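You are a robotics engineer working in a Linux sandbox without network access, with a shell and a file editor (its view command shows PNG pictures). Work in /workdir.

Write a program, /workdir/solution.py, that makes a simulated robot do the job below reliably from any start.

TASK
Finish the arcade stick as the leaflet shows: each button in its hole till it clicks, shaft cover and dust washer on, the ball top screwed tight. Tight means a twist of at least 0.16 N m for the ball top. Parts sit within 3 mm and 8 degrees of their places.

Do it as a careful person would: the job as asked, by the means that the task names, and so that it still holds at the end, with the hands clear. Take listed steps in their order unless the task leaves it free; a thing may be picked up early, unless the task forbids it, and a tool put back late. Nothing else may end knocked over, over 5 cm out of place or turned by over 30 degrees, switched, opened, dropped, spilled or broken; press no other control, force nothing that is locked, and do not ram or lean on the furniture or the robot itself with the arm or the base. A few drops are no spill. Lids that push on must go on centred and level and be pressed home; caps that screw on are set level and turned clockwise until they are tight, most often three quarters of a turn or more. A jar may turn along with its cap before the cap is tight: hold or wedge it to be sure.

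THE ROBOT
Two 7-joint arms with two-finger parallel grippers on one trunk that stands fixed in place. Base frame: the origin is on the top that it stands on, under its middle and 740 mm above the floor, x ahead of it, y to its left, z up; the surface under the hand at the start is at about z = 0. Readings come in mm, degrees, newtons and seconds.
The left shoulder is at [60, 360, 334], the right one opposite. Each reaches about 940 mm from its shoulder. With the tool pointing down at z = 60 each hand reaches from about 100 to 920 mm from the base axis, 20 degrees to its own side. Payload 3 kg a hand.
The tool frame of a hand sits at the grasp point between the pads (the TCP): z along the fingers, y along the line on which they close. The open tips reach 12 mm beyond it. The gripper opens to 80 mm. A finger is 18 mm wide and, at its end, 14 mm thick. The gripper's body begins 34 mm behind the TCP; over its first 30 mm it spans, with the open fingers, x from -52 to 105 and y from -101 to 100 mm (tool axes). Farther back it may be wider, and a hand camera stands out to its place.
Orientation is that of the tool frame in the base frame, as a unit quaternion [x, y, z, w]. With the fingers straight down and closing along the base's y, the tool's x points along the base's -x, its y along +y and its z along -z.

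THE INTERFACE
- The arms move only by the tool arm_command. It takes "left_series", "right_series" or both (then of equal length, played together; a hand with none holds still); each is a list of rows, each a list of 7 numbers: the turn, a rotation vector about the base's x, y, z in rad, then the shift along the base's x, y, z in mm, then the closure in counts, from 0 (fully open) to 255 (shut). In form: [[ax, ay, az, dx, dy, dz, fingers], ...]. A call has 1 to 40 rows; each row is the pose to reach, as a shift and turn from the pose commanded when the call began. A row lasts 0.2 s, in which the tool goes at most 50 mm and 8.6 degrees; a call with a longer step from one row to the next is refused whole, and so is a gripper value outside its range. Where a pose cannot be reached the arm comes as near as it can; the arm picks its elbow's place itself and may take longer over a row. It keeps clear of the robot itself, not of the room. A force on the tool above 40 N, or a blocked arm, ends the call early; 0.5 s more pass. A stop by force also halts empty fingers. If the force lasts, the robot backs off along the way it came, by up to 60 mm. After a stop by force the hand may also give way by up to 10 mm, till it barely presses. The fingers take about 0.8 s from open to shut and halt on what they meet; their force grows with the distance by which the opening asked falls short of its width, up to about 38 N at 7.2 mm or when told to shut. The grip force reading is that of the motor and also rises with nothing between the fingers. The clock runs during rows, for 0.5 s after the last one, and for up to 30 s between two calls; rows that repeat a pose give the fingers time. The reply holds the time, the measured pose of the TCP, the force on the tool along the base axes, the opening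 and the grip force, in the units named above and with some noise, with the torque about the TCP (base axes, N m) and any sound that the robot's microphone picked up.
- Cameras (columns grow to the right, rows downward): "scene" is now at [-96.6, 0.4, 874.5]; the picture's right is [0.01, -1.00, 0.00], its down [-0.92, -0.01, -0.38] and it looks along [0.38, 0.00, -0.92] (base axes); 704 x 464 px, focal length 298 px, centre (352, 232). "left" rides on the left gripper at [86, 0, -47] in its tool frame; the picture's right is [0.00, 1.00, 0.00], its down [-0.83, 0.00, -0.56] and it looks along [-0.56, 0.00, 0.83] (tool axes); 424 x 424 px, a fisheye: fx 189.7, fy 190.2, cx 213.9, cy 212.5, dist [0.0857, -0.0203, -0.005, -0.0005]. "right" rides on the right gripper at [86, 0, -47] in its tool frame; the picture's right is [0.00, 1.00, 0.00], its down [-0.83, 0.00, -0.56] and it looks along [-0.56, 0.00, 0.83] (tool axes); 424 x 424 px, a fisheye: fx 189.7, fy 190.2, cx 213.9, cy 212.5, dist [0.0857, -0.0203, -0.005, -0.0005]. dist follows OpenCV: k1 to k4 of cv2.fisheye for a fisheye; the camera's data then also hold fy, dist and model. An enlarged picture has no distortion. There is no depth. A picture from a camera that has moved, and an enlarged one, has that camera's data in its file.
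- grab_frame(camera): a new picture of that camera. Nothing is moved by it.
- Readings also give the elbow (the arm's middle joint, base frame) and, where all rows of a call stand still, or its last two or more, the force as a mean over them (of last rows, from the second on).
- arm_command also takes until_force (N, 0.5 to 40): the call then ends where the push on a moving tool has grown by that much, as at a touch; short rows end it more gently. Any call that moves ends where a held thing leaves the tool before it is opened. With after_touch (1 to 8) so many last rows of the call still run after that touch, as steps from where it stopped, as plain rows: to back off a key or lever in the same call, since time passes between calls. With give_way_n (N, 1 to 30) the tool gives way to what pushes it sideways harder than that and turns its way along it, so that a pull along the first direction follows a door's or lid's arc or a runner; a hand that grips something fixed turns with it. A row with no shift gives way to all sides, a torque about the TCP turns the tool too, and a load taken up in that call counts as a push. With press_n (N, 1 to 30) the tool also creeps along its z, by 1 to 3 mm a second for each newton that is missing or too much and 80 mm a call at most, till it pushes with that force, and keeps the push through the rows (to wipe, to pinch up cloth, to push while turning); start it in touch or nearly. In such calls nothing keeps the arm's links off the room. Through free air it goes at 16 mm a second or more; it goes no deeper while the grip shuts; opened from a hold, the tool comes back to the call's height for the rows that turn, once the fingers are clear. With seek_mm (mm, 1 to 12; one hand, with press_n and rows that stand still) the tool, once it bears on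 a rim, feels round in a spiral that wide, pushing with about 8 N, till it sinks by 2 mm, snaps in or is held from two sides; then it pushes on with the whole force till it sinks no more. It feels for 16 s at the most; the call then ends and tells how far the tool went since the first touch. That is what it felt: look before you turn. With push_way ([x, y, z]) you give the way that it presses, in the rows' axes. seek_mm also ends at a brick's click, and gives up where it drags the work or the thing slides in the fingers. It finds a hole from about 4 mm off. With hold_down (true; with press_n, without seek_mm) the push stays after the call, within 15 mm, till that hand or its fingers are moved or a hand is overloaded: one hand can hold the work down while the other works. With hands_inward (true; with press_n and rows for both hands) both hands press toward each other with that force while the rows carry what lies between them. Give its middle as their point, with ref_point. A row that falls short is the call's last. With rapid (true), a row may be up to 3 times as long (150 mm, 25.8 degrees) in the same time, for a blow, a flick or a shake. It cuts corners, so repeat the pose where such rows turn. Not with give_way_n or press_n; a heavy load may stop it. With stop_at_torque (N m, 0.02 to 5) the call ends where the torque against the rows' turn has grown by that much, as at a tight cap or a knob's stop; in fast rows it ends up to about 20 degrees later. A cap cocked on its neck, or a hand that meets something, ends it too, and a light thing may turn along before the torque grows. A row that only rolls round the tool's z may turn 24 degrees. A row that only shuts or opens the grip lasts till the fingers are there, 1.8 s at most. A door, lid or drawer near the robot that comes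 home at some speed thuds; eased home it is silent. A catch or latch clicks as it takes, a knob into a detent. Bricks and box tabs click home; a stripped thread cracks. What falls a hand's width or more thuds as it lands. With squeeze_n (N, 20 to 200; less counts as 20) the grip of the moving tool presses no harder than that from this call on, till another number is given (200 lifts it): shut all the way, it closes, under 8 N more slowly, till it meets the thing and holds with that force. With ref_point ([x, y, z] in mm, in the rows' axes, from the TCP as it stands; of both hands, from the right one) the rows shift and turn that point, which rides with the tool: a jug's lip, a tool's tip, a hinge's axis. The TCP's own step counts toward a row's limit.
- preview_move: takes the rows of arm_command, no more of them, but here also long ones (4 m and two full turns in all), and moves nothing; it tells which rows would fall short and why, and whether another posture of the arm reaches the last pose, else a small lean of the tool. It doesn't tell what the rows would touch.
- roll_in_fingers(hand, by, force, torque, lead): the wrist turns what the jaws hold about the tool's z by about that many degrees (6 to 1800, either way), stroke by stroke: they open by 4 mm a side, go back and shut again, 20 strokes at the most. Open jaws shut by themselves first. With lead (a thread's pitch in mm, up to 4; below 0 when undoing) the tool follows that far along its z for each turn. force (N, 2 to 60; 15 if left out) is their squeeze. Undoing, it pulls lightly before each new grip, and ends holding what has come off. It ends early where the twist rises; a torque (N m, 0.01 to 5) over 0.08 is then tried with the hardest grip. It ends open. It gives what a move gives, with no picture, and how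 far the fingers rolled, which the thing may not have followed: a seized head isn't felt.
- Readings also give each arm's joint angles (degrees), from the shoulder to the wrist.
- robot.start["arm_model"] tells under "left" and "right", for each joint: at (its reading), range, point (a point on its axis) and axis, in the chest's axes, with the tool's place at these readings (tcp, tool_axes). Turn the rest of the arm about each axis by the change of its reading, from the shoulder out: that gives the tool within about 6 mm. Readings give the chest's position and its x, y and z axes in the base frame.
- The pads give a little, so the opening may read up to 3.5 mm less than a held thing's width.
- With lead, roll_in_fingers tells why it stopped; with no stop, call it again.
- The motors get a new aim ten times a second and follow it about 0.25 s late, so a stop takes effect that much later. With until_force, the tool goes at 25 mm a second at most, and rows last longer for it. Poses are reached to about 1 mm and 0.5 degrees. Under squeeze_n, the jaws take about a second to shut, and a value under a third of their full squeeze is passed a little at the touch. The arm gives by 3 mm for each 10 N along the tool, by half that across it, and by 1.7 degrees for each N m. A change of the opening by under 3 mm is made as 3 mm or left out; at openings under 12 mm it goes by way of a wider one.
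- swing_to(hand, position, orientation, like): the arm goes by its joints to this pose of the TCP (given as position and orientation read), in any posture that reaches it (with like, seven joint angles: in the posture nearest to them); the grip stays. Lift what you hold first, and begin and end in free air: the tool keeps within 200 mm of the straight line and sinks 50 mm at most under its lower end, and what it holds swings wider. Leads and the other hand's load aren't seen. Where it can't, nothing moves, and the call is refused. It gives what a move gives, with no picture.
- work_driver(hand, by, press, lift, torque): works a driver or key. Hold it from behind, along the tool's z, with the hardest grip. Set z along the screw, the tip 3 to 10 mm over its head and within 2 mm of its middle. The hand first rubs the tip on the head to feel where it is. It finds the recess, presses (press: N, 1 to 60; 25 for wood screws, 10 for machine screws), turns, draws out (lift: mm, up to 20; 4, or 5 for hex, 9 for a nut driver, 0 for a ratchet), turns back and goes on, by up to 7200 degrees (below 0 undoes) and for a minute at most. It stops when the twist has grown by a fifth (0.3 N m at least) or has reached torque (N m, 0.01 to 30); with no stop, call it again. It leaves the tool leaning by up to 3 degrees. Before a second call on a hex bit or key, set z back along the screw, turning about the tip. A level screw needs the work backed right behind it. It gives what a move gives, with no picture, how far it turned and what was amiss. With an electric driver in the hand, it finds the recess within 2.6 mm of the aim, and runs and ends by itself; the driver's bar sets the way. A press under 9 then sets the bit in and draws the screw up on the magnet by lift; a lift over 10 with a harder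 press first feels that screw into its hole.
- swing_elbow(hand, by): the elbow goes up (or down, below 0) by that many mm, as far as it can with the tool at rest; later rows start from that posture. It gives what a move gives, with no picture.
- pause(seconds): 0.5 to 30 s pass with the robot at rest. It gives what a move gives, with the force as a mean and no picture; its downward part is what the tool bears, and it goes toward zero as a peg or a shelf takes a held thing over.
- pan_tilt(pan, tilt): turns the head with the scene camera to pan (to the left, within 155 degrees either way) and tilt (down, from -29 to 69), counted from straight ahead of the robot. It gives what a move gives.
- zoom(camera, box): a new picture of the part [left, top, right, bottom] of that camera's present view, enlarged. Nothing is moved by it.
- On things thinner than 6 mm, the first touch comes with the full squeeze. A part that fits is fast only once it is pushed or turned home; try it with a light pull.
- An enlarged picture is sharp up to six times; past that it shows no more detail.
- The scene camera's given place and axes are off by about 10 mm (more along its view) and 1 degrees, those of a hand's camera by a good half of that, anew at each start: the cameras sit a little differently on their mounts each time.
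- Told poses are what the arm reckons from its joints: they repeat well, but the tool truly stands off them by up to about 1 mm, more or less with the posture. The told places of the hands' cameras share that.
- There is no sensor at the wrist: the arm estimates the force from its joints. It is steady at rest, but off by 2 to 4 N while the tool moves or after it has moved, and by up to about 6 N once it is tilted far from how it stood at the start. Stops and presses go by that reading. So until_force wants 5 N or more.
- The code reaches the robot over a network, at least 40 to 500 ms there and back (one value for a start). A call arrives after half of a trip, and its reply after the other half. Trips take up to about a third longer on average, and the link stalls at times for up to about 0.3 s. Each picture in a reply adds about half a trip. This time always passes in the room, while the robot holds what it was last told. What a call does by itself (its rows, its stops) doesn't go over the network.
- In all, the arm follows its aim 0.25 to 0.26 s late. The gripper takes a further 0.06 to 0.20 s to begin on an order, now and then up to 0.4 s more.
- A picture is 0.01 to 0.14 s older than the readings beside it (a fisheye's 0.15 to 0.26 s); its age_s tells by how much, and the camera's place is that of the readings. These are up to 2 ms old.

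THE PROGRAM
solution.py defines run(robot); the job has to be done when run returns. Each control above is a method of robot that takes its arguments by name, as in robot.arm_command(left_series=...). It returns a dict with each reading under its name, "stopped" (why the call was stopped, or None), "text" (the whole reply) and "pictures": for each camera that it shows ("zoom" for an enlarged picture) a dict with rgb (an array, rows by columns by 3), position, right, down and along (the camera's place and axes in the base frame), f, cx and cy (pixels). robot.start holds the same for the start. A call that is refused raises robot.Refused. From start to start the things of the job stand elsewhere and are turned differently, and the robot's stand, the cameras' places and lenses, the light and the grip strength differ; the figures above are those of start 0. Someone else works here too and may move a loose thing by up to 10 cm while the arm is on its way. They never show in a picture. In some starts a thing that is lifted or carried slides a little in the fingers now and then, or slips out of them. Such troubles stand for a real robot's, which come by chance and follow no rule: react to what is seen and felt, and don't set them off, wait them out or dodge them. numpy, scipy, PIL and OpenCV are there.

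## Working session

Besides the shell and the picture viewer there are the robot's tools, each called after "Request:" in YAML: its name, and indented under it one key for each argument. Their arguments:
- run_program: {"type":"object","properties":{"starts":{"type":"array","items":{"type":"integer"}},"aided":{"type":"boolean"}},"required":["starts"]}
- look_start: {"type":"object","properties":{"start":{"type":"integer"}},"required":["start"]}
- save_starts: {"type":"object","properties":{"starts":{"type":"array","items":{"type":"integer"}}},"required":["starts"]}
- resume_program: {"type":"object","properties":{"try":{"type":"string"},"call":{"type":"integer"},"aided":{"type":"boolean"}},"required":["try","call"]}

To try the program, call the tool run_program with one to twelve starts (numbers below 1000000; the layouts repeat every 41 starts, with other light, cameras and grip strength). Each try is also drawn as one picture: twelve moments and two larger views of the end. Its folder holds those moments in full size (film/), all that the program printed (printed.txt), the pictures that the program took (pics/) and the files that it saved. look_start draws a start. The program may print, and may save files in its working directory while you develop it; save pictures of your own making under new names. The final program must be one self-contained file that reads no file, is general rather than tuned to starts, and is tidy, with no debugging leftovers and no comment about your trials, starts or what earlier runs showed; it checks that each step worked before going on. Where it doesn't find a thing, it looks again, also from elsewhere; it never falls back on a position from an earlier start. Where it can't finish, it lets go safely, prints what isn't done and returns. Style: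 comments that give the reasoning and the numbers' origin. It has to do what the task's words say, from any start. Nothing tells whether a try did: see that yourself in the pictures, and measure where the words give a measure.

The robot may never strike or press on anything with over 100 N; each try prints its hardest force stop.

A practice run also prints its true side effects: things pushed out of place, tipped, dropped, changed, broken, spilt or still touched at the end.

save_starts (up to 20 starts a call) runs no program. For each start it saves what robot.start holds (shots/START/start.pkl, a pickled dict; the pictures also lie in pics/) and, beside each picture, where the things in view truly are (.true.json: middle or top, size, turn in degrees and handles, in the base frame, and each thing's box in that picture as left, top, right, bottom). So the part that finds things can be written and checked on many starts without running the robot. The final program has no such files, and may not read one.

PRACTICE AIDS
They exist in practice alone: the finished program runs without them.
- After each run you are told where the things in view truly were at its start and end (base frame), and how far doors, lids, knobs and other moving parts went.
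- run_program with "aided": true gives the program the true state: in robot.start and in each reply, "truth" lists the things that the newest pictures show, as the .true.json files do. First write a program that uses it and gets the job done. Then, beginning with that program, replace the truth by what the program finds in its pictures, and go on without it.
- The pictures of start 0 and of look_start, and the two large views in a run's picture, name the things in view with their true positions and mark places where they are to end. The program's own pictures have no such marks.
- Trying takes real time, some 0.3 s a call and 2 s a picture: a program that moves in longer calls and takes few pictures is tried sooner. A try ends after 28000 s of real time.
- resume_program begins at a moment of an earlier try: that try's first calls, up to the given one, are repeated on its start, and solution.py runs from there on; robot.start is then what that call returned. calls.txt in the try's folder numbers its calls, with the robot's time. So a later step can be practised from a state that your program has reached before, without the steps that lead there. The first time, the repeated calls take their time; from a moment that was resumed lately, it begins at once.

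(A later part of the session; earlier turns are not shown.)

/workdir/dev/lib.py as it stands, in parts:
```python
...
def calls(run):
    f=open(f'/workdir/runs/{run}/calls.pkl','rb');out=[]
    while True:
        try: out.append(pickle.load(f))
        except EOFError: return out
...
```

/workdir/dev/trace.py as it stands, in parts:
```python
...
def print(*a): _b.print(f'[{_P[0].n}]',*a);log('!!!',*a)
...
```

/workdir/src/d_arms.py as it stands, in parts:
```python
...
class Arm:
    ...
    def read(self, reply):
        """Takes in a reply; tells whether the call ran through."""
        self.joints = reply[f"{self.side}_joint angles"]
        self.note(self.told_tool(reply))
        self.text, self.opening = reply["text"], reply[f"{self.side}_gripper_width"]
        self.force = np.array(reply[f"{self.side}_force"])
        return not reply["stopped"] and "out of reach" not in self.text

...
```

```bash
cd /workdir; cat src/g_*.py
```

```text
# ------------------------------------------------------------------------------------- the job

TRUST = 0.45  # the least support of a fit that is acted on; a wrong one gets about 0.3
ATTEMPTS = 16  # for one step; each regrasp and each slip uses one up

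# How a part goes on: where its foot meets the case (over the panel), how far it is lowered from
# there, how far it must have gone to be surely in its hole or over the shaft, and the hardest push
# for that. A button's chamfers alone let it sink by 3.5 mm, and past 8 mm the fingers would meet
# its neighbours.
Entry = namedtuple("Entry", "height depth least push")
ENTRIES = {COVER: Entry(37, 37, 22, 12), WASHER: Entry(37, 31, 22, 8), BALL: Entry(37, 9, 2, 8)}
BUTTON_ENTRY = Entry(0, 8, 6, 18)


class Job:
    def __init__(self, robot):
        self.robot, self.scene = robot, Camera(robot, "scene")
        self.arms = [Arm(robot, side) for side in ("left", "right")]
        self.done, self.case, self.board, self.table = [], None, None, None
        self.spots = []
        self.tried = []  # places from which the present step's part could not be had
        self.at_seat = False  # whether that part has been let go at its seat
        self.ball_axis = UP  # as the ball was last set down

    # Moving about

    def room(self):
        spots = [spot for spot in self.spots if spot.alone > 0.6]
        return Room(self.case, self.board, spots, self.table.guess)

    def other(self, arm):
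        return self.arms[arm is self.arms[0]]

    def choose(self, room, options, *over):
        """The least costly option that an arm can reach, and the way to a pose so far over it."""
        failed = []
        for option in by_cost(room, options):
            _, arm, pose, _ = option
            if not any(f.arm is arm and f.pose.steps_to(pose, 30, 20) < 1
                       and crowding(f.pose) < crowding(pose) + 1 for f in failed):
                self.park([self.other(arm)])  # only one arm is over the table at a time
                path = route(room, arm, pose.raised(*over), pose)
                if path:
                    return option, path
                failed.append(option)
            if len(failed) > 40:
                break
        raise Setback("no free way is in reach")

    def park(self, arms):
        for arm in arms:
            if arm.pose.steps_to(arm.home, 10, 5) > 1:
                path = self.table and route(self.room(), arm, arm.home)
                high = at_height(arm.pose.at, arm.home.at[2])
                path = path or [arm.pose.placed(high), arm.pose.placed([LANE_X, *high[1:]]),
                                arm.home]
                expect(arm.go(*path), "an arm did not get home")
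                arm.untangle()

    # Looking

    def survey(self):
        self.park(self.arms)
        view = self.scene.zoom(FIELD)
        if self.case is None or support([view], self.case) < 0.6:
            case = find_case(view, self.done)
            expect(case, "the case is not to be seen")
            self.case = case
        self.table = Survey(view, self.case)
        self.spots = self.table.spots
        for spot in self.spots:
            if WASHER in spot.kinds and spot.alone > 0.8 and spot.levels[0] == Board.SEAT:
                self.board = find_board(view, spot.at) or self.board

    def calibrate_hand(self, arm):
        """Views of the case from all round, near and far, tell how the camera sits on the hand."""
        self.survey()
        room, views, sides = self.room(), [], []
        arm.camera.error = np.zeros(6)
        for side, height in ((-25, 250), (-90, 150), (25, 135), (90, 190), (-55, 190), (55, 150)):
            pose = Pose(at_height(self.case.at, height), arm.easy_yaw(self.case.at) + side)
            # So far back the camera faces the middle of the panel.
            pose = pose.placed(pose.world([0.67 * (height + 47 - PANEL) - 86, 0, 0]))
            path = route(room, arm, pose) or route(room, arm, pose.placed([330, 0, height]))
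            if path:
                arm.travel(*path)
                views.append(arm.look(self.case.world(grid((-105, 115), (-80, 80), [0.]))))
                sides.append(side)
                if len(views) > 3 and np.ptp(sides) > 140:
                    break
        error, case = calibrate(views, *rough_calibration(views, self.case), (8, 1), 10)
        expect(all(support([corrected(view, error)], case) > 0.6 for view in views),
               "the views of the case disagree")
        arm.camera.error, self.case = error, case

    def calibrate_scene(self):
        """The case, as the hands measured it, tells how the scene camera stands."""
        self.park(self.arms)
        self.scene.error = np.zeros(6)
        view = self.scene.zoom(FIELD)
        seen = find_case(view, self.done)
        expect(seen and distance(seen.at, self.case.at) < 60, "the case was moved")
        error = np.r_[(self.case.at - seen.at) @ view.axes, 0, 0, 0]
        self.scene.error, _ = calibrate([view], self.case, error, (12, 1.2), 0.01)

    def outlooks(self):
        """The spots that the scene camera shows; then those that the hand cameras show, one
        stretch of table after the other, looking back at what the scene camera cannot see."""
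        yield self.spots
        room = self.room()
        for at in grid((490., 330.), (0., 280., -280.), [300.]):
            options = [Option(0.1 * abs(yaw - 180) + arm.strain(pose), arm, pose, 80)
                       for arm, yaw in product(self.arms, range(90, 271, 45))
                       for pose in [Pose(at, arm.unwound(at, yaw))]]
            with suppress(Setback):
                (_, arm, _, _), path = self.choose(room, options, 0)
                arm.closure = 0
                arm.travel(*path)
                view = arm.look(at_height(arm.pose.world([-110, 0, 0]), 0) + 210 * circle(8))
                yield Survey(view, self.case).spots

    def locate(self, kind):
        """The spot that looks most like this kind; each try there in vain halves its worth."""
        found = []
        for spots in self.outlooks():
            for spot in [spot for spot in spots if kind in spot.kinds]:
                misses = sum(distance(spot.at, place) < 12 for place in self.tried)
                found.append((spot.likeness(kind) * 0.5 ** misses, spot))
            if any(worth > 0.3 for worth, _ in found):
                break
        expect(any(worth > 0.02 for worth, _ in found), f"no {kind.name} is to be seen")
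        return max(found, key=lambda pair: pair[0])[1]

    def examine(self, arm, spot, guess):
        """The part at this spot, as the hand camera sees it from over the grasp."""
        view = arm.look(around(guess.at, 42))
        view.screens.append(self.case)
        fits = [recognise(view, kind, spot.place(level), level, 7)
                for kind in spot.kinds for level in self.levels(spot)]
        # From straight above, ball and red button look alike; then the scene camera's word holds.
        part, trust = max(fits, key=lambda fit: fit[1] + 0.1 * (fit[0].kind is guess.kind))
        expect(trust > TRUST and part.kind is guess.kind,
               f"no {guess.kind.name} is at {spot.at[:2].round()}")
        if part.kind is BALL:
            return find_socket(view, part) or guess.placed(part.at)
        return part

    def inspect_ball(self, arm):
        """A ball may lie on any side, so the other hand looks where its hole is."""
        looker, room = self.other(arm), self.room()
        # The hands face each other over the middle of the table, clear of all that stands on it.
        for hand in (arm, looker):
            pose = Pose([360, 90 * hand.sign, 220], -90 * hand.sign)
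            path = route(room, hand, pose)
            expect(path, "the ball cannot be shown to the other hand")
            hand.travel(*path)
            with suppress(self.robot.Refused):  # a low elbow would leave the wrist no room to bend
                hand.read(self.robot.swing_elbow(hand=hand.side, by=300))
            hand.travel(Pose(pose.at, pose.yaw, -60))
        for eye, pitch in ((looker, -60), (arm, -60), (looker, -5)):
            arm.travel(Pose(arm.pose.at, arm.pose.yaw, pitch))
            held = arm.held.carried_by(arm.tool)
            view = eye.look(around(held.at, 26))
            view.screens += arm.screens()
            ball = fit([view], Part(BALL, held.at, view.at - held.at), 3, 0.01, (6, 4, 2, 1, 1))
            ball = find_socket(view, ball)
            if ball:
                arm.held = Part(BALL, arm.held.at, ball.axis @ arm.tool.axes)
                return
        arm.held = Part(BALL, arm.held.at, (0, 1, -0.5))  # only a pad can hide it from all three

    def levels(self, spot):
        on_board = self.board and self.board.covers(spot.place(Board.HEIGHT))
        return [level for level in spot.levels
                if level != Board.HEIGHT or on_board or WASHER in spot.kinds]

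    def measure_held(self, arm):
        """The jaws centre the part, but along their pads it may have slid and turned."""
        view = arm.look(around(arm.tool.world(arm.held.at), 36))
        guess = arm.held.carried_by(arm.tool)
        turning = 0.01 if guess.kind is BALL else (1.5, 6, 1.5)
        part = fit([view], guess, (5, 1, 5), turning, (6, 4, 2.5, 1.5, 1, 1), frame=arm.tool.axes)
        expect(support([view], part) > 0.3, "the part is not seen in the fingers")
        arm.held = part.seen_from(arm.tool)
        return part

    def measure_case(self, arm, step, screens):
        """The step's seat alone shows too few edges, so the nearest button holes are in view too."""
        view = arm.look(np.vstack([around(self.case.mouth(step), 45),
                                   self.case.world((10, -7, 0) + 35 * circle(8))]))
        case = fit([view], self.case, (3, 3, 0.01), (0.01, 0.01, 0.5), (5, 3, 2, 1, 1), screens)
        expect(support([view], case, screens) > TRUST, "the case is not where it was")
        self.case = case

    def measure_seated(self, arm, step):
        """How far the step's part stands over its seat; infinite if it is not there."""
        seated = self.case.seated(step)
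        self.measure_case(arm, step, [seated])
        seated, screens = self.case.seated(step), [self.case.block()]
        view = arm.look(around(seated.at, 40))
        part = max((fit([view], seated, (0.4, 0.4, 8), 1, reaches, screens)
                    for reaches in ((2, 1, 1), (6, 4, 2, 1, 1))),
                   key=lambda part: support([view], part, screens))
        return part.at[2] - seated.at[2] if support([view], part, screens) > TRUST else np.inf

    # Handling

    def fetch(self, kind):
        """Finds a part of this kind, grips and lifts it; gives the arm that holds it."""
        spot = self.locate(kind)
        self.spots = [other for other in self.spots if distance(other.at, spot.at) > 12]
        self.tried.append(spot.at)
        room, arm = self.room(), None
        part = Part(kind, spot.at, self.ball_axis if kind is BALL else UP).resting(spot.levels[0])
        # Each look may call for another grasp, but the hand grows ever less willing to move on.
        for inertia in (1, 5, 25, 125, 625):
            option, path = self.choose(room, grasps(room, self.arms, part, inertia), *HOVER)
            option.arm.closure = closure_for(option.opening)
            if option.arm is arm and arm.pose.steps_to(path[-1], 15, 16) < 1:
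                break
            arm = option.arm
            arm.follow(path)
            part = self.examine(arm, spot, part)
        else:
            raise Setback(f"the views of the {kind.name} disagree")
        arm.travel(path[-1], option.pose.raised(HOVER[0]), pace=15)
        arm.go(option.pose, pace=3, until_force=8)
        expect(distance(arm.pose.at, option.pose.at) < 2.5, "the fingers met something")
        if grasp_pose(part, option.pose.yaw, option.pose.pitch)[1] > 2:
            arm.go(option.pose.raised(-4.5), pace=0.5, until_force=5)  # the tips feel for the floor
        # The thin cover and washer get the lightest grip there is.
        arm.set_jaws(0, squeeze_n=20 if kind.shape.bore else 200)
        expect(arm.opening > 5, f"the {kind.name} is not between the fingers")
        held = part.seen_from(arm.tool)
        arm.held = held.placed(held.at * [1, 0, 1])
        self.tried.pop()
        arm.travel(arm.pose.raised(HOVER[0]), arm.pose.raised(*HOVER), pace=20)
        return arm

    def let_go(self, arm, rise):
        arm.held = None
        arm.set_jaws(arm.opening + 10)
        arm.travel(arm.pose.raised(rise), pace=15)

    def set_down(self, arm):
        """Stands the held part on a free spot, as upright as the hand can get it."""
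        room = self.room()
        best = np.clip(righting_pitch(arm.held), *PITCHES)
        pitches = [*(best - np.sign(best) * np.arange(0, min(abs(best), 13), 3)), 0]
        options = [Option(cost + next_grasp(room, self.arms, arm.held.carried_by(pose)), arm, pose,
                          opening) for place in room.clearings(arm.pose.at)
                   for cost, _, pose, opening in placings(arm, place, pitches)]
        option, path = self.choose(room, options, 30)
        arm.follow(path)
        arm.go(option.pose.raised(8), pace=10, until_force=8)
        arm.go(option.pose.raised(-1), pace=1.5, until_force=6)
        if arm.held.kind is BALL:
            ball = arm.held.carried_by(arm.tool)
            self.ball_axis = ball.axis if ball.tilt > SPHERE.topple else UP
        self.let_go(arm, 60)

    def put_on(self, arm, step):
        """Lowers the held part into its hole or over the shaft."""
        def pitch():
            return 0. if step.kind is BALL else righting_pitch(arm.held)

        def entered():
            return rim.at[2] - arm.pose.at[2] > entry.least

        entry, room = ENTRIES.get(step.kind, BUTTON_ENTRY), self.room()
        foot = self.case.mouth(step) + (entry.height - entry.depth) * UP
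        arm.follow(self.choose(room, placings(arm, foot, [pitch()]), entry.depth + 22)[1])
        for _ in range(3):
            self.measure_case(arm, step, [self.measure_held(arm)])
            expect(goes_on(arm.held, leeway=8), "the part has turned in the fingers")
            rim = holding(arm.held, self.case.mouth(step) + entry.height * UP, arm.pose.yaw, pitch())
            arm.travel(rim.raised(4), pace=10)
            # It takes the harder push for a chamfer to draw part and hand to the middle.
            for force in (8, entry.push):
                if not entered():
                    arm.go(rim.raised(-entry.depth), pace=1.2, until_force=force)
            if not entered():
                arm.stay(3, press_n=8, seek_mm=3, push_way=[0, 0, -1])
                arm.go(arm.pose.raised(max(0., rim.at[2] - entry.depth - arm.pose.at[2])), pace=4)
            expect(arm.opening > 5, "the part slipped from the fingers")
            if entered():
                self.at_seat = True
                return
            arm.travel(rim.raised(22), pace=10)
        raise Setback(f"the {step.kind.name} does not go on")

    def press_home(self, arm, step):
        """Shut fingers press the button till it clicks; its tabs hold it only 1 mm too high, too
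        little to see. They give at about 17 N, and the arm yields 3 mm for each 10 N."""
        home = Pose(self.case.seated(step).at + (step.kind.shape.top + TIPS) * UP, arm.pose.yaw)
        arm.set_jaws(0, squeeze_n=20)
        arm.go(home.raised(4), pace=3, until_force=8)
        straight = arm.pose.at[2] < home.at[2] + 7  # a cocked button is not to be forced
        for under in (6, 9) if straight else ():
            arm.go(home.raised(-under), pace=1., until_force=35)
            if "snap" in arm.text or "click" in arm.text:
                break
        arm.travel(home.raised(32), pace=15)
        expect(straight, f"the {step.kind.name} is cocked in its hole")

    def screw_tight(self, arm, step):
        """The ball runs down about 6 turns. The hand creeps up its round top meanwhile, so it is
        set back to the ball's middle after every 4 strokes."""
        grip = self.case.seated(step).at + 6 * UP
        for _ in range(12):
            if arm.held is None:
                arm.closure = closure_for(46)
                arm.travel(Pose(grip, arm.pose.yaw), pace=8)
            arm.held = None
            # Half as much again as the 0.16 N m asked for covers the error of the reading.
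            arm.read(self.robot.roll_in_fingers(hand=arm.side, by=600, torque=0.24, lead=1))
            arm.closure = closure_for(arm.opening)
            tight = "rose to the torque" in arm.text
            if tight:
                break
        arm.travel(Pose(grip + 45 * UP, arm.pose.yaw), pace=15)
        expect(tight, "the ball top does not get tight")

    def return_to_seat(self, step):
        """Looks from several sides for a part that was let go at its seat. Gives the arm that
        then stands over it, or None if the part is gone."""
        over, room = self.case.seated(step).at + 60 * UP, self.room()
        for side in (0, -70, 70):
            options = [Option(abs(swerve) + arm.strain(pose) + arm.effort(pose), arm, pose, 50)
                       for arm, swerve in product(self.arms, (0, -30, 30))
                       for pose in [Pose(over, arm.easy_yaw(over) + side + swerve)]]
            (_, arm, _, _), path = self.choose(room, options, 0)
            arm.closure = closure_for(50)
            arm.follow(path)
            if self.measure_seated(arm, step) < np.inf:
                return arm
        self.at_seat = False
        return None

    def attempt(self, step):
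        """Tells whether the step is done; if not, its part was stood up for a better grasp."""
        self.survey()
        arm = self.at_seat and self.return_to_seat(step)
        if not arm:
            arm = self.fetch(step.kind)
            if step.kind is BALL and goes_on(arm.held, leeway=8):
                self.inspect_ball(arm)
            if not goes_on(arm.held, leeway=8):
                self.set_down(arm)
                return False
            self.put_on(arm, step)
            if step.kind is not BALL:
                self.let_go(arm, 25 if step in BUTTON_STEPS else 50)
        if step in BUTTON_STEPS:
            self.press_home(arm, step)
        elif step.kind is BALL:
            self.screw_tight(arm, step)
        # The camera tells heights to about 1 mm.
        expect(self.measure_seated(arm, step) < 2.5, f"the {step.kind.name} is not in its seat")
        return True

    def recover(self):
        """Puts down what is still held and lifts the hands clear."""
        for arm in self.arms:
            arm.stay()
            if arm.held and arm.opening > 5:
                self.set_down(arm)
            elif arm.closure == 255 and arm.opening > 5:
                self.let_go(arm, 60)
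            arm.held = None

    def persist(self, action, *arguments):
        """Tries an action until it works; False from it means that it is to be gone on with."""
        upset = False
        for _ in range(ATTEMPTS):
            try:
                if upset:
                    self.recover()
                upset = False
                if action(*arguments) is not False:
                    return True
            except (Setback, self.robot.Refused) as trouble:
                print(f"Setback: {trouble}")
                upset = True
        return False

    def run(self):
        if (all(self.persist(self.calibrate_hand, arm) for arm in self.arms)
                and self.persist(self.calibrate_scene)):
            for step in STEPS:
                self.at_seat, self.tried = False, []
                if not self.persist(self.attempt, step):
                    self.persist(self.recover)
                    break
                self.done.append(step)
        self.persist(self.park, self.arms)
        missing = [step.kind.name for step in STEPS if step not in self.done]
        print("Not done: " + ", ".join(missing) if missing else "The arcade stick is finished.")


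def run(robot):
    Job(robot).run()
```

```bash
cd /workdir; cat tools/ed.py tools/f.sh tools/show.sh; cat dev/hook.py dev/trace.py dev/x4.py dev/lib.py; nproc; free -g
```

```text
def sub(f,a,b):
    s=open(f).read();assert s.count(a)==1,(f,a,s.count(a));open(f,'w').write(s.replace(a,b))
def meth(f,name,new):
    s=open(f).read();assert s.count(f"    def {name}(")==1;a=s.index(f"    def {name}(");b=a
    while True:
        b=s.index("\n\n",b+1)
        if s[b+2:b+10] in ("    def ","    # Ha","    # Lo","    # Mo","    @pro","    @sta") or s[b+2]=="\n": break
    open(f,'w').write(s[:a]+new.strip('\n')+s[b:])
def func(f,name,new):
    s=open(f).read();a=s.index(f"\ndef {name}(")+1;b=s.find("\n\n\n",a)
    open(f,'w').write(s[:a]+new.strip('\n')+(s[b:] if b>0 else "\n"))
A,B,C,D,E,F,G=[f'/workdir/src/{n}.py' for n in 'a_geometry b_things c_vision d_arms e_table f_planning g_job'.split()]
f () 
{ 
    awk -v a=$2 -v b=$3 '/^  \[[0-9]+\]/{n=substr($1,2)+0} n>=a&&n<=b' runs/$1/log.txt | grep -v "preview\|zoom" | sed 's/the force on the tool changed by as much.*/FORCE/' | cut -c1-${4:-210}
}
#!/bin/bash
# the job-level lines of a run's log
grep -v "^  \[" /workdir/runs/$1/log.txt | cut -c1-${2:-230}


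# ---- development only
import builtins as _b, pickle as _pk, time as _t, traceback as _tb
np.set_printoptions(precision=2,suppress=True,linewidth=200)
_log=open('log.txt','w')
def log(*a): _b.print(*a,file=_log,flush=True)
def _extra(r): return ' | '.join(l for l in r['text'].split('\n') if not l.startswith(('left_','right_','time_s','chest','head','stops so','left joints allow','right joints allow')))
class Proxy:
    def __init__(s,robot):
        s._r=robot;s.start=robot.start;s.Refused=robot.Refused;s._f=open('calls.pkl','wb');s.n=0;s.truth=robot.start.get('truth');s._dump('start',{},robot.start)
    def _dump(s,name,kw,r): _pk.dump((name,kw,dict(r)),s._f);s._f.flush()
    def __getattr__(s,name):
        def call(**kw):
            s.n+=1
            try: r=getattr(s._r,name)(**kw)
            except s.Refused as e:
                log(f'  [{s.n}] REFUSED',name,e);s._dump(name,kw,{'refused':str(e)});raise
            s._dump(name,kw,r)
            if r.get('truth'): s.truth=r['truth']
            side='left' if 'left_series' in kw or kw.get('hand')=='left' else 'right'
            o={k:v for k,v in kw.items() if 'series' not in k and k!='box'}
            if 'time_s' in r: log(f"  [{s.n}] {r['time_s']}s {name[:3]} {side[0]} {len(kw.get(side+'_series',[]))} {o or ''} at",r[side+'_position'],'f',r[side+'_force'],'tz',r[side+'_ft_torque'][2],'w',r[side+'_gripper_width'],_extra(r)[:260])
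            elif name=='preview_move': log(f'  [{s.n}] preview',side[0],_extra(r)[:150])
            else: log(f'  [{s.n}]',name,o)
            return r
        return call
# traces of the job's steps against the truth (development only)
_P=[None];_n=[0]
def _truth(kind,at):
    T=[o for o in (_P[0].truth or []) if kind.name in o['name']]
    if not T: return ''
    o=min(T,key=lambda o:distance(o['centre'],at));return f"off {at-np.array(o['centre'])} true tilt {o['tilt']}"
def _snap(view,bodies,tag,screens=()):
    im=np.clip(view.rgb*1.15,0,255).astype(np.uint8);im=cv2.resize(im,None,fx=1.5,fy=1.5,interpolation=cv2.INTER_CUBIC)
    for b in bodies:
        pts,n,off,sure=trace(view,b,1.5,screens)
        for p,s in zip(view.pixels(pts)*1.5,sure): cv2.circle(im,(int(p[0]),int(p[1])),1,(0,255,255) if s>.5 else (255,0,255),-1)
    cv2.putText(im,f'{_P[0].n} {tag}',(3,16),0,.55,(255,255,0));cv2.imwrite(f'v{_P[0].n:03d}.jpg',im[...,::-1])
_views=open('views.pkl','wb');_last=[None]
def _wrap(cls,name,after=None,before=None):
    f=getattr(cls,name) if cls else globals()[name]
    def g(*a,**k):
        if before: before(*a,**k)
        t=_t.process_time();r=f(*a,**k)
        if after: after(r,*a,**k)
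        return r
    setattr(cls,name,g) if cls else globals().__setitem__(name,g)
def _b2(b): return (type(b).__name__,b.at,b.axes,getattr(b,'half',None),getattr(getattr(b,'kind',None),'name',None))
def _look(v,arm,*a):
    _last[0]=v;_pk.dump(dict(n=_P[0].n,side=arm.side,rgb=v.rgb.astype(np.uint8),at=v.at,axes=v.axes,f=v.f,c=v.centre,tool=_b2(arm.tool),opening=arm.opening,
        arms=[(_b2(x.tool),x.opening,x.held and _b2(x.held)) for x in _J[0].arms],case=_b2(_J[0].case),done=len(_J[0].done),truth=_P[0].truth),_views);_views.flush()
_wrap(Arm,'look',_look)
_rec=[]
_wrap(None,'recognise',lambda r,v,k,at,lv,reach:_rec.append((r,lv)) if reach>5 else None)
_wrap(Job,'choose',lambda r,s,room,o,*ab:log('CHOOSE',r[0].arm.side,r[0].pose.at,'yaw',round(r[0].pose.yaw),'pitch',round(r[0].pose.pitch,1),'cost',round(r[0].cost,1),'best',round(min(x.cost for x in o),1),'crowd',round(crowding(r[0].pose),1),'way',[int(p.at[2]) for p in r[1]]))
_ex=Job.examine
def _examine(s,arm,spot,g):
    _rec.clear();kind=g.kind
    try: return _ex(s,arm,spot,g)
    finally:
        if _rec:
            (p,t),lv=max(_rec,key=lambda r:r[0][1]);_snap(_last[0],[p],f'{p.kind.name} {t:.2f}')
            log('EXAMINE',kind.name,'spot',_truth(kind,spot.at),'| found',p.kind.name,p.at,'tilt',round(p.tilt,1),_truth(p.kind,p.at),[(r[0].kind.name[:3],lv,round(float(r[1]),2)) for r,lv in _rec])
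Job.examine=_examine
def _held(p,s,arm):
    v=_last[0]
    log('HELD',arm.held.at,'axis',arm.held.axis,'support',round(support([v],p),2),_truth(p.kind,p.at));_snap(v,[p,s.case],'held')
_wrap(Job,'measure_held',_held)
_mc=Job.measure_case
def _mcase(s,arm,st,sc):
    o=s.case
    try: _mc(s,arm,st,sc)
    finally: v=_last[0];_snap(v,[s.case],'case',sc);log('CASE',s.case.at,round(heading(s.case.axes[:,0]),2),'moved',s.case.at-o.at,'support',round(support([v],s.case,sc),2))
Job.measure_case=_mcase
_wrap(Job,'measure_seated',lambda r,s,arm,st:(log('SEATED',st.kind.name,round(r,2),_truth(st.kind,s.case.seated(st).at)),_snap(_last[0],[s.case.seated(st)],f'seated {r:.1f}',[s.case.block()])))
_wrap(None,'calibrate',lambda r,vs,*a:log('CALIB',r[0][:3],np.degrees(r[0][3:]),r[1].at,round(heading(r[1].axes[:,0]),2),[round(float(support([corrected(v,r[0])],r[1])),2) for v in vs],[(o['centre'],o['yaw']) for o in _P[0].truth or [] if 'case' in o['name']]))
_wrap(Job,'attempt',before=lambda s,st:log('=== STEP',STEPS.index(st),st.kind.name))
_wrap(Job,'survey',lambda r,s:log('SURVEY',' '.join(f"{p.kinds[0].name[:3]}({p.at[0]:.0f},{p.at[1]:.0f})" for p in s.spots if p.alone>.7),'board',s.board and s.board.at))
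_wrap(None,'find_socket',lambda r,v,b:(log('SOCKET',r and (r.axis,round(r.tilt,1)),_truth(BALL,b.at)),_snap(v,[r or b],'socket')))
_wrap(Job,'inspect_ball',lambda r,s,arm:log('INSPECTED',arm.held.axis,round(held_tilt(arm.held,0),1)))
_wrap(Arm,'untangle',lambda r,a:log('HOME',a.side,a.joints) if abs(a.joints[2])>40 else None)
_wrap(Job,'locate',lambda r,s,k:log('LOCATE',r.at,round(r.likeness(k),2),'alone',round(r.alone,2),r.levels))
def print(*a): _b.print(f'[{_P[0].n}]',*a);log('!!!',*a)
_J=[None]
def run(robot):
    _P[0]=robot=Proxy(robot);_J[0]=job=Job(robot)
    try: main(job)
    except Exception: log(_tb.format_exc());raise
    finally: log('CPU',_t.process_time())
def main(job): job.run()
# deliberate drops: each step's first carry(ies) end with the part let fall somewhere
import random as _rnd
_drops={}
_po=Job.put_on
def _tstate(kind): return [(o['centre'],o['tilt']) for o in _P[0].truth if kind.name in o['name']]
def _put_on(s,arm,step):
    k=STEPS.index(step);n=_drops[k]=_drops.get(k,0)+1
    R=_rnd.Random(int(s.case.at[0]/7)*131+int(s.case.at[1]/7)*17+k*5+n+int(_P[0].start['left_position'][0]))
    if n>(2 if step.kind in(WASHER,COVER) else 1): return _po(s,arm,step)
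    mode=R.choice(['panel','panel','hole','tip','table']) if k<6 else R.choice(['tip','table']) if k in(6,9) else ['table','panel'][n-1]
    room=s.room()
    if mode in('panel','hole'):
        if mode=='panel': at=s.case.world([R.uniform(-110,110),R.uniform(-65,65),0]);h=R.uniform(25,55)
        else: at=s.case.mouth(R.choice(STEPS[k:6]))+[R.uniform(-4,4),R.uniform(-4,4),0];h=14
        opts=placings(arm,at+h*UP,[R.uniform(-10,10)])
    else:
        at=next(room.clearings(np.array([R.uniform(200,450),R.uniform(-300,100),0])));h=R.uniform(60,105)
        opts=placings(arm,at+h*UP,[R.uniform(35,58) if mode=='tip' else R.uniform(-10,10)])
    o,path=s.choose(room,opts,5);arm.travel(*path,o.pose)
    arm.held=None;arm.closure=0;arm.go(o.pose.moved(np.array([R.uniform(-12,12),R.uniform(-12,12),10,0,0,0])*(mode!='hole')),pace=10);arm.go(arm.pose.raised(30))
    arm.look(around(at,90));log('DROPPED',mode,at,round(h),_tstate(step.kind))
    raise Setback('dev drop')
Job.put_on=_put_on
import glob,pickle,sys,numpy as np,cv2
from PIL import Image
np.set_printoptions(precision=2,suppress=True,linewidth=200)
exec(''.join(open(f).read() for f in sorted(glob.glob('/workdir/src/*.py'))))
def mkview(p,corr=None,screens=()):
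    axes=np.column_stack([p['right'],p['down'],p['along']]);u,_,vt=np.linalg.svd(axes);axes=u@vt
    return View(cv2.GaussianBlur(p['rgb'].astype(np.float32),(0,0),0.7),p['position'],axes,p['f'],(p['cx'],p['cy']),screens)
def overlay(view,bodies,scale=1,reach=1.5,screens=(),text='',gain=1.0,crop=None):
    im=cv2.resize(np.clip(view.rgb*gain,0,255).astype(np.uint8),None,fx=scale,fy=scale,interpolation=cv2.INTER_CUBIC)
    allp=[]
    for b in bodies:
        pts,n,off,sure=trace(view,b,reach,screens)
        for p,q,s in zip(view.pixels(pts)*scale,view.pixels(pts+n*off[:,None])*scale,sure):
            cv2.circle(im,(int(p[0]),int(p[1])),1,(0,255,255) if s>.5 else (255,0,255),-1)
            if s>.5: cv2.line(im,(int(p[0]),int(p[1])),(int(q[0]),int(q[1])),(255,255,255),1)
        allp.append(view.pixels(pts)*scale)
    if crop:
        a=np.vstack(allp+[view.pixels(bodies[0].at)[None]*scale]);c=(a.min(0)+a.max(0))/2;h=max(40,(a.max(0)-a.min(0)).max()*.65)
        im=cv2.resize(cv2.getRectSubPix(im,(int(2*h),int(2*h)),(float(c[0]),float(c[1]))),(crop,crop),interpolation=cv2.INTER_AREA)
    for k,t in enumerate(text.split('\n')): cv2.putText(im,t,(3,12+13*k),0,.4,(255,255,0))
    return im
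def tile(ims,cols,out='/workdir/pics/a.png'):
    H=max(i.shape[0] for i in ims);W=max(i.shape[1] for i in ims)
    m=np.zeros((H*((len(ims)+cols-1)//cols),W*cols,3),np.uint8)
    for k,i in enumerate(ims): m[H*(k//cols):H*(k//cols)+i.shape[0],W*(k%cols):W*(k%cols)+i.shape[1]]=i
    Image.fromarray(m).save(out)
def calls(run):
    f=open(f'/workdir/runs/{run}/calls.pkl','rb');out=[]
    while True:
        try: out.append(pickle.load(f))
        except EOFError: return out
KINDS={k.name:k for k in(RED,YELLOW,BLUE,GREEN,ORANGE,COVER,WASHER,BALL)}
def views(run):
    f=open(f'/workdir/runs/{run}/views.pkl','rb');out={}
    while True:
        try: d=pickle.load(f)
        except EOFError: return out
        tool=Body(*d['tool'][1:3]);d['tool']=tool
        d['case']=Case(d['case'][1],heading(d['case'][2][:,0]),STEPS[:d['done']])
        d['view']=View(d['rgb'].astype(np.float32),d['at'],d['axes'],d['f'],d['c'],[b.carried_by(tool) for b in finger_boxes(d['opening'])+HAND_BOXES[:1]]);out[d['n']]=d
2
               total        used        free      shared  buff/cache   available
Mem:               3           0           3           0           0           3
Swap:              0           0           0
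```

```bash
cd /workdir; for r in 023_start41 023_start42 023_start52 023_start58; do echo == $r; grep -n "out of reach" runs/$r/log.txt | grep -v preview | cut -c1-420 | head -8; done; for r in 022_start0 022_start14 022_start17 022_start6; do echo == $r; grep -n "out of reach" runs/$r/log.txt | grep -v preview | cut -c1-420 | head -8;  grep '!!!' runs/$r/log.txt; done
```

```text
== 023_start41
93:  [69] 146.8s arm l 12 {'until_force': 12} at [309.6, -307.5, 227.0] f [2.9, 0.8, 0.5] tz -0.02 w 42.9 left hand out of reach, approached as far as the arm can: row 5 (row 5: the arm would meet the other arm; short by 20.0 mm and 0.0 degrees)
175:  [120] 258.0s arm l 12 {'until_force': 12} at [309.3, -307.0, 218.0] f [1.5, -0.2, -0.5] tz -0.03 w 42.9 left hand out of reach, approached as far as the arm can: row 5 (row 5: the arm would meet the other arm; short by 12.0 mm and 0.0 degrees)
== 023_start42
== 023_start52
1116:  [803] 1733.0s arm l 29  at [377.3, -218.0, 135.0] f [0.3, 2.5, -0.4] tz -0.17 w 32.0 left hand out of reach, approached as far as the arm can: row 25 (row 25: the arm would meet the other arm; short by 5.0 mm and 9.0 degrees)
1190:  [857] 1837.9s arm r 5  at [244.5, -187.7, 141.3] f [-1.1, 0.9, -1.5] tz -0.1 w 80.1 right hand out of reach, approached as far as the arm can: row 3 (row 3: joint 4 at its end (1 is at the shoulder); short by 4.0 mm and 0.0 degrees) | heard: thud
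== 023_start58
119:  [87] 200.0s arm l 12 {'until_force': 12} at [302.1, -312.6, 253.1] f [0.3, 0.9, -1.2] tz 0.29 w 42.9 left hand out of reach, approached as far as the arm can: row 4 (row 4: the arm would meet the other arm; short by 23.0 mm and 0.0 degrees)
188:  [131] 304.1s arm l 12 {'until_force': 12} at [303.1, -312.3, 253.1] f [0.2, 0.3, 0.2] tz 0.33 w 42.9 left hand out of reach, approached as far as the arm can: row 4 (row 4: the arm would meet the other arm; short by 23.0 mm and 0.0 degrees)
== 022_start0
405:  [294] 587.9s swi r 0 {'hand': 'right', 'by': 300} at [360.3, -89.8, 219.6] f [-1.5, 0.3, 1.2] tz -0.11 w 32.5 right hand out of reach, approached as far as the arm can: row 1
409:  [298] 598.4s swi l 0 {'hand': 'left', 'by': 300} at [360.2, 90.0, 219.8] f [0.8, 0.1, 1.9] tz 0.18 w 0.0 left hand out of reach, approached as far as the arm can: row 1
!!! The arcade stick is finished.
== 022_start14
453:  [326] 643.2s swi l 0 {'hand': 'left', 'by': 300} at [360.3, 90.3, 219.9] f [-0.3, -0.5, 0.0] tz 0.1 w 32.3 left hand out of reach, approached as far as the arm can: row 1
457:  [330] 653.9s swi r 0 {'hand': 'right', 'by': 300} at [360.6, -90.3, 220.5] f [0.3, -0.3, 0.1] tz 0.1 w 46.0 right hand out of reach, approached as far as the arm can: row 1
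498:  [360] 724.4s swi l 0 {'hand': 'left', 'by': 300} at [359.9, 89.6, 220.0] f [0.0, -0.2, -0.9] tz 0.03 w 32.3 left hand out of reach, approached as far as the arm can: row 1
502:  [364] 734.7s swi r 0 {'hand': 'right', 'by': 300} at [359.9, -90.2, 220.0] f [2.7, 2.0, 1.6] tz 0.1 w 46.0 right hand out of reach, approached as far as the arm can: row 1
543:  [394] 808.4s swi l 0 {'hand': 'left', 'by': 300} at [359.5, 89.5, 220.1] f [1.0, -0.4, -1.6] tz -0.01 w 32.3 left hand out of reach, approached as far as the arm can: row 1
547:  [398] 818.7s swi r 0 {'hand': 'right', 'by': 300} at [360.5, -90.2, 220.2] f [1.0, -0.5, 1.8] tz 0.16 w 46.0 right hand out of reach, approached as far as the arm can: row 1
588:  [428] 890.1s swi l 0 {'hand': 'left', 'by': 300} at [359.9, 89.6, 220.4] f [0.8, -1.5, -1.7] tz -0.08 w 32.7 left hand out of reach, approached as far as the arm can: row 1
592:  [432] 900.5s swi r 0 {'hand': 'right', 'by': 300} at [360.0, -89.7, 220.0] f [1.1, 0.3, 1.6] tz 0.03 w 46.0 right hand out of reach, approached as far as the arm can: row 1
!!! Setback: the part slipped from the fingers
!!! Setback: the green button is not in its seat
!!! Setback: no ball top is at [ 332. -247.]
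!!! The arcade stick is finished.
== 022_start17
!!! Setback: no green button is at [ 415. -155.]
!!! Setback: the green button is not in its seat
!!! Setback: no free way is in reach
!!! Setback: no free way is in reach
!!! Setback: no free way is in reach
!!! Setback: no free way is in reach
!!! Setback: no free way is in reach
!!! Setback: no free way is in reach
!!! Setback: no green button is to be seen
!!! Setback: no green button is to be seen
!!! Setback: no green button is to be seen
!!! Setback: no green button is to be seen
!!! Not done: green button, orange button, shaft cover, dust washer, ball top
== 022_start6
456:  [336] 702.7s swi r 0 {'hand': 'right', 'by': 300} at [359.7, -89.7, 219.9] f [-0.8, 0.0, -0.8] tz 0.06 w 32.2 right hand out of reach, approached as far as the arm can: row 1
460:  [340] 713.3s swi l 0 {'hand': 'left', 'by': 300} at [360.0, 90.6, 220.2] f [1.2, -0.8, 0.8] tz 0.09 w 22.0 left hand out of reach, approached as far as the arm can: row 1
513:  [378] 811.2s swi r 0 {'hand': 'right', 'by': 300} at [360.2, -89.7, 220.3] f [-0.9, -1.3, -0.1] tz -0.04 w 32.5 right hand out of reach, approached as far as the arm can: row 1
517:  [382] 821.9s swi l 0 {'hand': 'left', 'by': 300} at [360.4, 89.9, 219.3] f [1.7, 1.6, 1.4] tz 0.14 w 45.2 left hand out of reach, approached as far as the arm can: row 1
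557:  [411] 886.1s swi r 0 {'hand': 'right', 'by': 300} at [360.0, -89.9, 219.9] f [-0.5, -1.4, -1.3] tz -0.01 w 33.1 right hand out of reach, approached as far as the arm can: row 1
561:  [415] 896.7s swi l 0 {'hand': 'left', 'by': 300} at [360.3, 89.8, 219.5] f [0.0, 0.6, -0.1] tz 0.08 w 45.2 left hand out of reach, approached as far as the arm can: row 1
598:  [442] 959.4s swi r 0 {'hand': 'right', 'by': 300} at [360.1, -89.9, 219.9] f [-0.4, -1.4, -1.5] tz -0.04 w 32.8 right hand out of reach, approached as far as the arm can: row 1
602:  [446] 970.1s swi l 0 {'hand': 'left', 'by': 300} at [360.3, 90.2, 219.4] f [2.7, 0.5, -0.5] tz 0.03 w 45.2 left hand out of reach, approached as far as the arm can: row 1
!!! The arcade stick is finished.
```

```bash
cd /workdir; sed -n 60,100p runs/023_start41/log.txt | cut -c1-260; echo; sed -n 1105,1120p runs/023_start52/log.txt | cut -c1-260;  sed -n 1178,1192p runs/023_start52/log.txt | cut -c1-260
```

```text
CHOOSE right [ 340.98 -100.29   97.18] yaw 45 pitch 3.7 cost 12.8 best 12.8 crowd 0.0 way [135, 135, 102]
  [49] 105.5s arm r 16  at [341.1, -99.8, 98.1] f [0.2, -0.4, -3.1] tz 0.1 w 31.7 
  [50] 106.7s arm r 3  at [341.0, -100.9, 96.8] f [0.6, 0.3, -3.7] tz -0.03 w 79.7 
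  [51] 107.8s arm r 3  at [340.8, -100.6, 126.7] f [0.1, 2.0, -0.8] tz 0.03 w 79.7 
  [52] zoom {'camera': 'right'}
DROPPED hole [ 339.67 -101.67   52.5 ] 14 [([310.0, -309.0, 14.0], 0), ([345.0, -102.0, 60.0], 35)]
!!! Setback: dev drop
  [53] 108.7s arm l 1  at [329.8, 660.0, 399.8] f [2.2, 0.1, 0.9] tz -0.02 w 80.0 
  [54] 109.4s arm r 1  at [340.8, -100.6, 126.6] f [0.4, 2.1, -0.7] tz 0.03 w 79.7 
=== STEP 0 red button
  [55] preview r every row is in reach
  [56] 114.9s arm r 24  at [329.9, -660.0, 400.3] f [0.2, -1.5, -1.2] tz 0.0 w 79.7 
  [57] zoom {'camera': 'scene'}
SURVEY red(85,91) red(171,97) red(310,-309) red(341,-102) yel(451,-5) gre(102,-136) blu(256,-250) blu(421,-184) sha(297,224) dus(387,227) dus(476,346) sha(484,392) board [386.75 227.2   -0.  ]
LOCATE [ 340.53 -101.67   67.  ] 1.17 alone 1.0 (52.5, 45.5, 33.0)
  [58] preview r every row is in reach
CHOOSE right [ 340.53 -101.67   82.7 ] yaw -15 pitch 0.0 cost 6.4 best 6.4 crowd 0.0 way [400, 400, 142, 142, 142]
  [59] 124.2s arm r 27  at [340.8, -102.2, 142.0] f [0.1, 0.1, -1.7] tz 0.02 w 42.6 
  [60] 125.3s arm r 3 {'until_force': 12} at [340.5, -101.3, 143.3] f [0.2, -0.6, -2.9] tz -0.06 w 42.6 
  [61] zoom {'camera': 'right'}
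EXAMINE red button spot off [-4.47  0.33  7.  ] true tilt 35 | found orange button [ 358.69 -102.41   45.9 ] tilt 84.2 off [ 274.69 -193.41   31.9 ] true tilt 0 [('red', 52.5, 0.45), ('red', 45.5, 0.57), ('red', 33.0, 0.59), ('bal', 52.5, 0.5), ('bal', 45.5, 0
!!! Setback: no red button is at [ 341. -102.]
  [62] 127.9s arm l 1  at [329.8, 660.0, 399.8] f [2.1, -0.1, 0.8] tz -0.03 w 80.0 
  [63] 128.7s arm r 1  at [340.4, -101.3, 143.2] f [0.5, -0.3, -2.8] tz -0.07 w 42.6 
=== STEP 0 red button
  [64] preview r every row is in reach
  [65] 134.2s arm r 24  at [329.8, -659.7, 399.9] f [1.4, -0.5, -1.7] tz -0.09 w 42.6 
  [66] zoom {'camera': 'scene'}
SURVEY red(85,91) red(171,97) red(310,-309) red(341,-102) yel(450,-5) gre(102,-135) blu(256,-250) blu(422,-184) sha(297,224) dus(387,227) sha(485,392) board [386.78 227.2   -0.  ]
LOCATE [ 309.94 -309.19   14.5 ] 1.0 alone 1.0 (0, 10.0)
  [67] preview l every row is in reach
CHOOSE left [ 309.91 -309.09   30.21] yaw -75 pitch -3.0 cost 12.4 best 11.7 crowd 0.0 way [399, 300, 90]
  [68] 143.2s arm l 27  at [309.7, -307.0, 299.6] f [1.7, 1.0, -0.3] tz -0.12 w 42.9 
  [69] 146.8s arm l 12 {'until_force': 12} at [309.6, -307.5, 227.0] f [2.9, 0.8, 0.5] tz -0.02 w 42.9 left hand out of reach, approached as far as the arm can: row 5 (row 5: the arm would meet the other arm; short by 20.0 mm and 0.0 degrees)
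!!! Setback: a move was stopped
  [70] 147.5s arm l 1  at [309.5, -307.5, 227.2] f [2.8, 0.8, 0.5] tz -0.02 w 42.9 
  [71] 148.3s arm r 1  at [329.8, -659.6, 400.0] f [0.2, 0.1, -1.6] tz -0.05 w 42.6 
=== STEP 0 red button
  [72] preview l every row is in reach
  [73] 155.3s arm l 31  at [329.8, 660.1, 399.6] f [1.5, -0.9, -0.4] tz 0.01 w 42.9 
  [74] zoom {'camera': 'scene'}

  [795] 1716.9s arm l 6 {'until_force': 12} at [327.9, -219.4, 79.5] f [0.6, 0.6, 2.3] tz 0.05 w 42.9 
  [796] zoom {'camera': 'left'}
EXAMINE green button spot off [ 2.78 -0.65 -1.5 ] true tilt 84 | found green button [ 349.15 -239.36   15.67] tilt 83.9 off [ 0.15 -0.36 -0.33] true tilt 84 [('gre', 0, 0.82)]
  [797] preview l every row is in reach
CHOOSE left [ 342.39 -233.01   24.99] yaw -43 pitch -33.0 cost 62.0 best 60.7 crowd 0.0 way [135, 135, 79]
  [798] 1720.0s arm l 8  at [342.4, -232.8, 50.6] f [-1.1, 3.0, 0.8] tz 0.09 w 42.9 
  [799] 1722.6s arm l 10 {'until_force': 8} at [342.6, -233.4, 24.8] f [-0.3, -0.7, 0.2] tz 0.23 w 42.9 
  [800] 1724.3s arm l 1 {'squeeze_n': 200} at [342.6, -233.4, 24.8] f [-0.7, 0.0, 0.0] tz 0.21 w 32.0 
  [801] 1726.5s arm l 8  at [328.3, -220.3, 79.2] f [-0.1, 0.7, 0.5] tz -0.18 w 32.0 
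  [802] preview l every row is in reach
CHOOSE left [ 389.87 -221.99   24.29] yaw -180 pitch 50.9 cost 3.6 best 3.3 crowd 0.0 way [135, 135, 54]
  [803] 1733.0s arm l 29  at [377.3, -218.0, 135.0] f [0.3, 2.5, -0.4] tz -0.17 w 32.0 left hand out of reach, approached as far as the arm can: row 25 (row 25: the arm would meet the other arm; short by 5.0 mm and 9.0 degrees)
!!! Setback: a move was stopped
  [804] 1733.8s arm l 1  at [377.2, -218.1, 135.0] f [0.3, 2.5, -0.4] tz -0.16 w 32.0 
  [805] preview l left hand would fall short: row 2, 3 (row 2: the arm would meet the other arm; short by 7.0 mm and 23.0 degrees; another posture of the arm reaches th
  [806] preview l left hand would fall short: row 2, 3 (row 2: the arm would meet the other arm; short by 7.0 mm and 23.0 degrees; another posture of the arm reaches th
  [848] 1822.9s arm r 5 {'until_force': 12} at [458.8, -68.8, 90.1] f [-1.6, -0.3, -0.3] tz 0.07 w 36.9 
  [849] zoom {'camera': 'right'}
EXAMINE orange button spot off [-0.12  1.02  1.5 ] true tilt 0 | found orange button [462.91 -70.26  14.34] tilt 0.5 off [-0.09 -0.26  0.34] true tilt 0 [('bal', 0, 0.19), ('ora', 0, 0.7)]
  [850] preview r every row is in reach
CHOOSE right [462.62 -70.26  30.06] yaw 0 pitch -6.0 cost 9.3 best 2.6 crowd 0.0 way [135, 135, 89]
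  [851] 1826.5s arm r 8  at [463.1, -70.7, 55.2] f [-0.9, -1.2, 0.4] tz -0.11 w 36.9 
  [852] 1829.1s arm r 10 {'until_force': 8} at [462.4, -70.5, 30.2] f [0.1, -0.5, 0.1] tz -0.04 w 36.9 
  [853] 1830.3s arm r 1 {'squeeze_n': 200} at [462.4, -70.4, 30.2] f [0.1, -0.6, 0.2] tz -0.02 w 25.7 
  [854] 1832.5s arm r 8  at [458.3, -70.3, 89.0] f [-1.3, -0.2, -2.0] tz 0.01 w 25.7 
  [855] preview r every row is in reach
CHOOSE right [ 252.44 -179.54  134.54] yaw 45 pitch 1.8 cost 193.2 best 193.2 crowd 0.0 way [135, 139, 139]
  [856] 1836.7s arm r 16  at [252.5, -179.1, 135.3] f [-0.8, -0.5, 0.7] tz 0.02 w 25.7 
  [857] 1837.9s arm r 5  at [244.5, -187.7, 141.3] f [-1.1, 0.9, -1.5] tz -0.1 w 80.1 right hand out of reach, approached as far as the arm can: row 3 (row 3: joint 4 at its end (1 is at the shoulder); short by 4.0 mm and 0.0 degrees) | heard: thud
  [858] 1839.2s arm r 3  at [245.4, -187.4, 170.8] f [-1.3, 0.1, -1.0] tz 0.02 w 80.1 
  [859] zoom {'camera': 'right'}
```

```bash
cd /workdir; cat > /tmp/a.py <<'E'
exec(open('/workdir/dev/lib.py').read())
c=calls('023_start41')
for n in (64,65,66,67,68,69):
    name,kw,r=c[n]
    print(n,name,{k:(len(v) if 'series' in k else v) for k,v in kw.items()})
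    print(r.get('text','')[:1500] if n in(67,69) else '')
E
python3 /tmp/a.py; ls runs/023_start41 | head -30; ls runs/023_start41/film
```

```text
64 preview_move {'right_series': 4}

65 arm_command {'right_series': 24}

66 zoom {'camera': 'scene', 'box': [153.86452070648156, 138.07306204775946, 516.8837545100663, 377.33573887284945]}

67 preview_move {'left_series': 7}
every row is in reach
68 arm_command {'left_series': 27}

69 arm_command {'left_series': 12, 'until_force': 12}
time_s: 146.8
left_position: [309.6, -307.5, 227.0]
left_orientation: [0.609, 0.793, -0.015, 0.022]
left_force: [2.9, 0.8, 0.5]
left_ft_torque: [-0.21, 0.3, -0.02]
left_gripper_width: 42.9
left_finger_force: 0.1
left_joint angles: [-71.4, -46.4, 127.0, 85.6, 40.0, 64.8, -26.5]
left_elbow: [39.0, 90.1, 516.0]
left hand out of reach, approached as far as the arm can: row 5 (row 5: the arm would meet the other arm; short by 20.0 mm and 0.0 degrees)
right_position: [329.8, -659.6, 400.1]
right_orientation: [0.175, 0.985, 0.003, 0.0]
right_force: [-0.1, 0.1, -1.9]
right_ft_torque: [-0.08, -0.05, -0.05]
right_gripper_width: 42.6
right_finger_force: 0.1
right_joint angles: [-24.8, -29.7, -19.8, 136.3, -9.9, 72.4, -19.1]
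right_elbow: [-32.8, -347.9, 647.0]
left joints allow a turn about the tool's z of: [190.0, 0.0]
chest position: [0.0, 0.1, 333.9]
chest axes: [[1.0, 0.0, 0.0], [0.0, 1.0, 0.0], [0.0, 0.0, 1.0]]
head pan, tilt: [-13.0, 65.1]
calls.pkl
calls.txt
film
film.png
log.txt
pics
printed.txt
solution.py
v042.jpg
v061.jpg
v078.jpg
v087.jpg
v091.jpg
v095.jpg
v099.jpg
v103.jpg
v112.jpg
v133.jpg
v145.jpg
v165.jpg
v204.jpg
v213.jpg
v214.jpg
v223.jpg
v224.jpg
v231.jpg
v250.jpg
v259.jpg
v260.jpg
v269.jpg
00_0s.png
01_74s.png
02_134s.png
03_200s.png
04_327s.png
05_512s.png
06_778s.png
07_1015s.png
08_1258s.png
09_1480s.png
10_1833s.png
11_2168s.png
```

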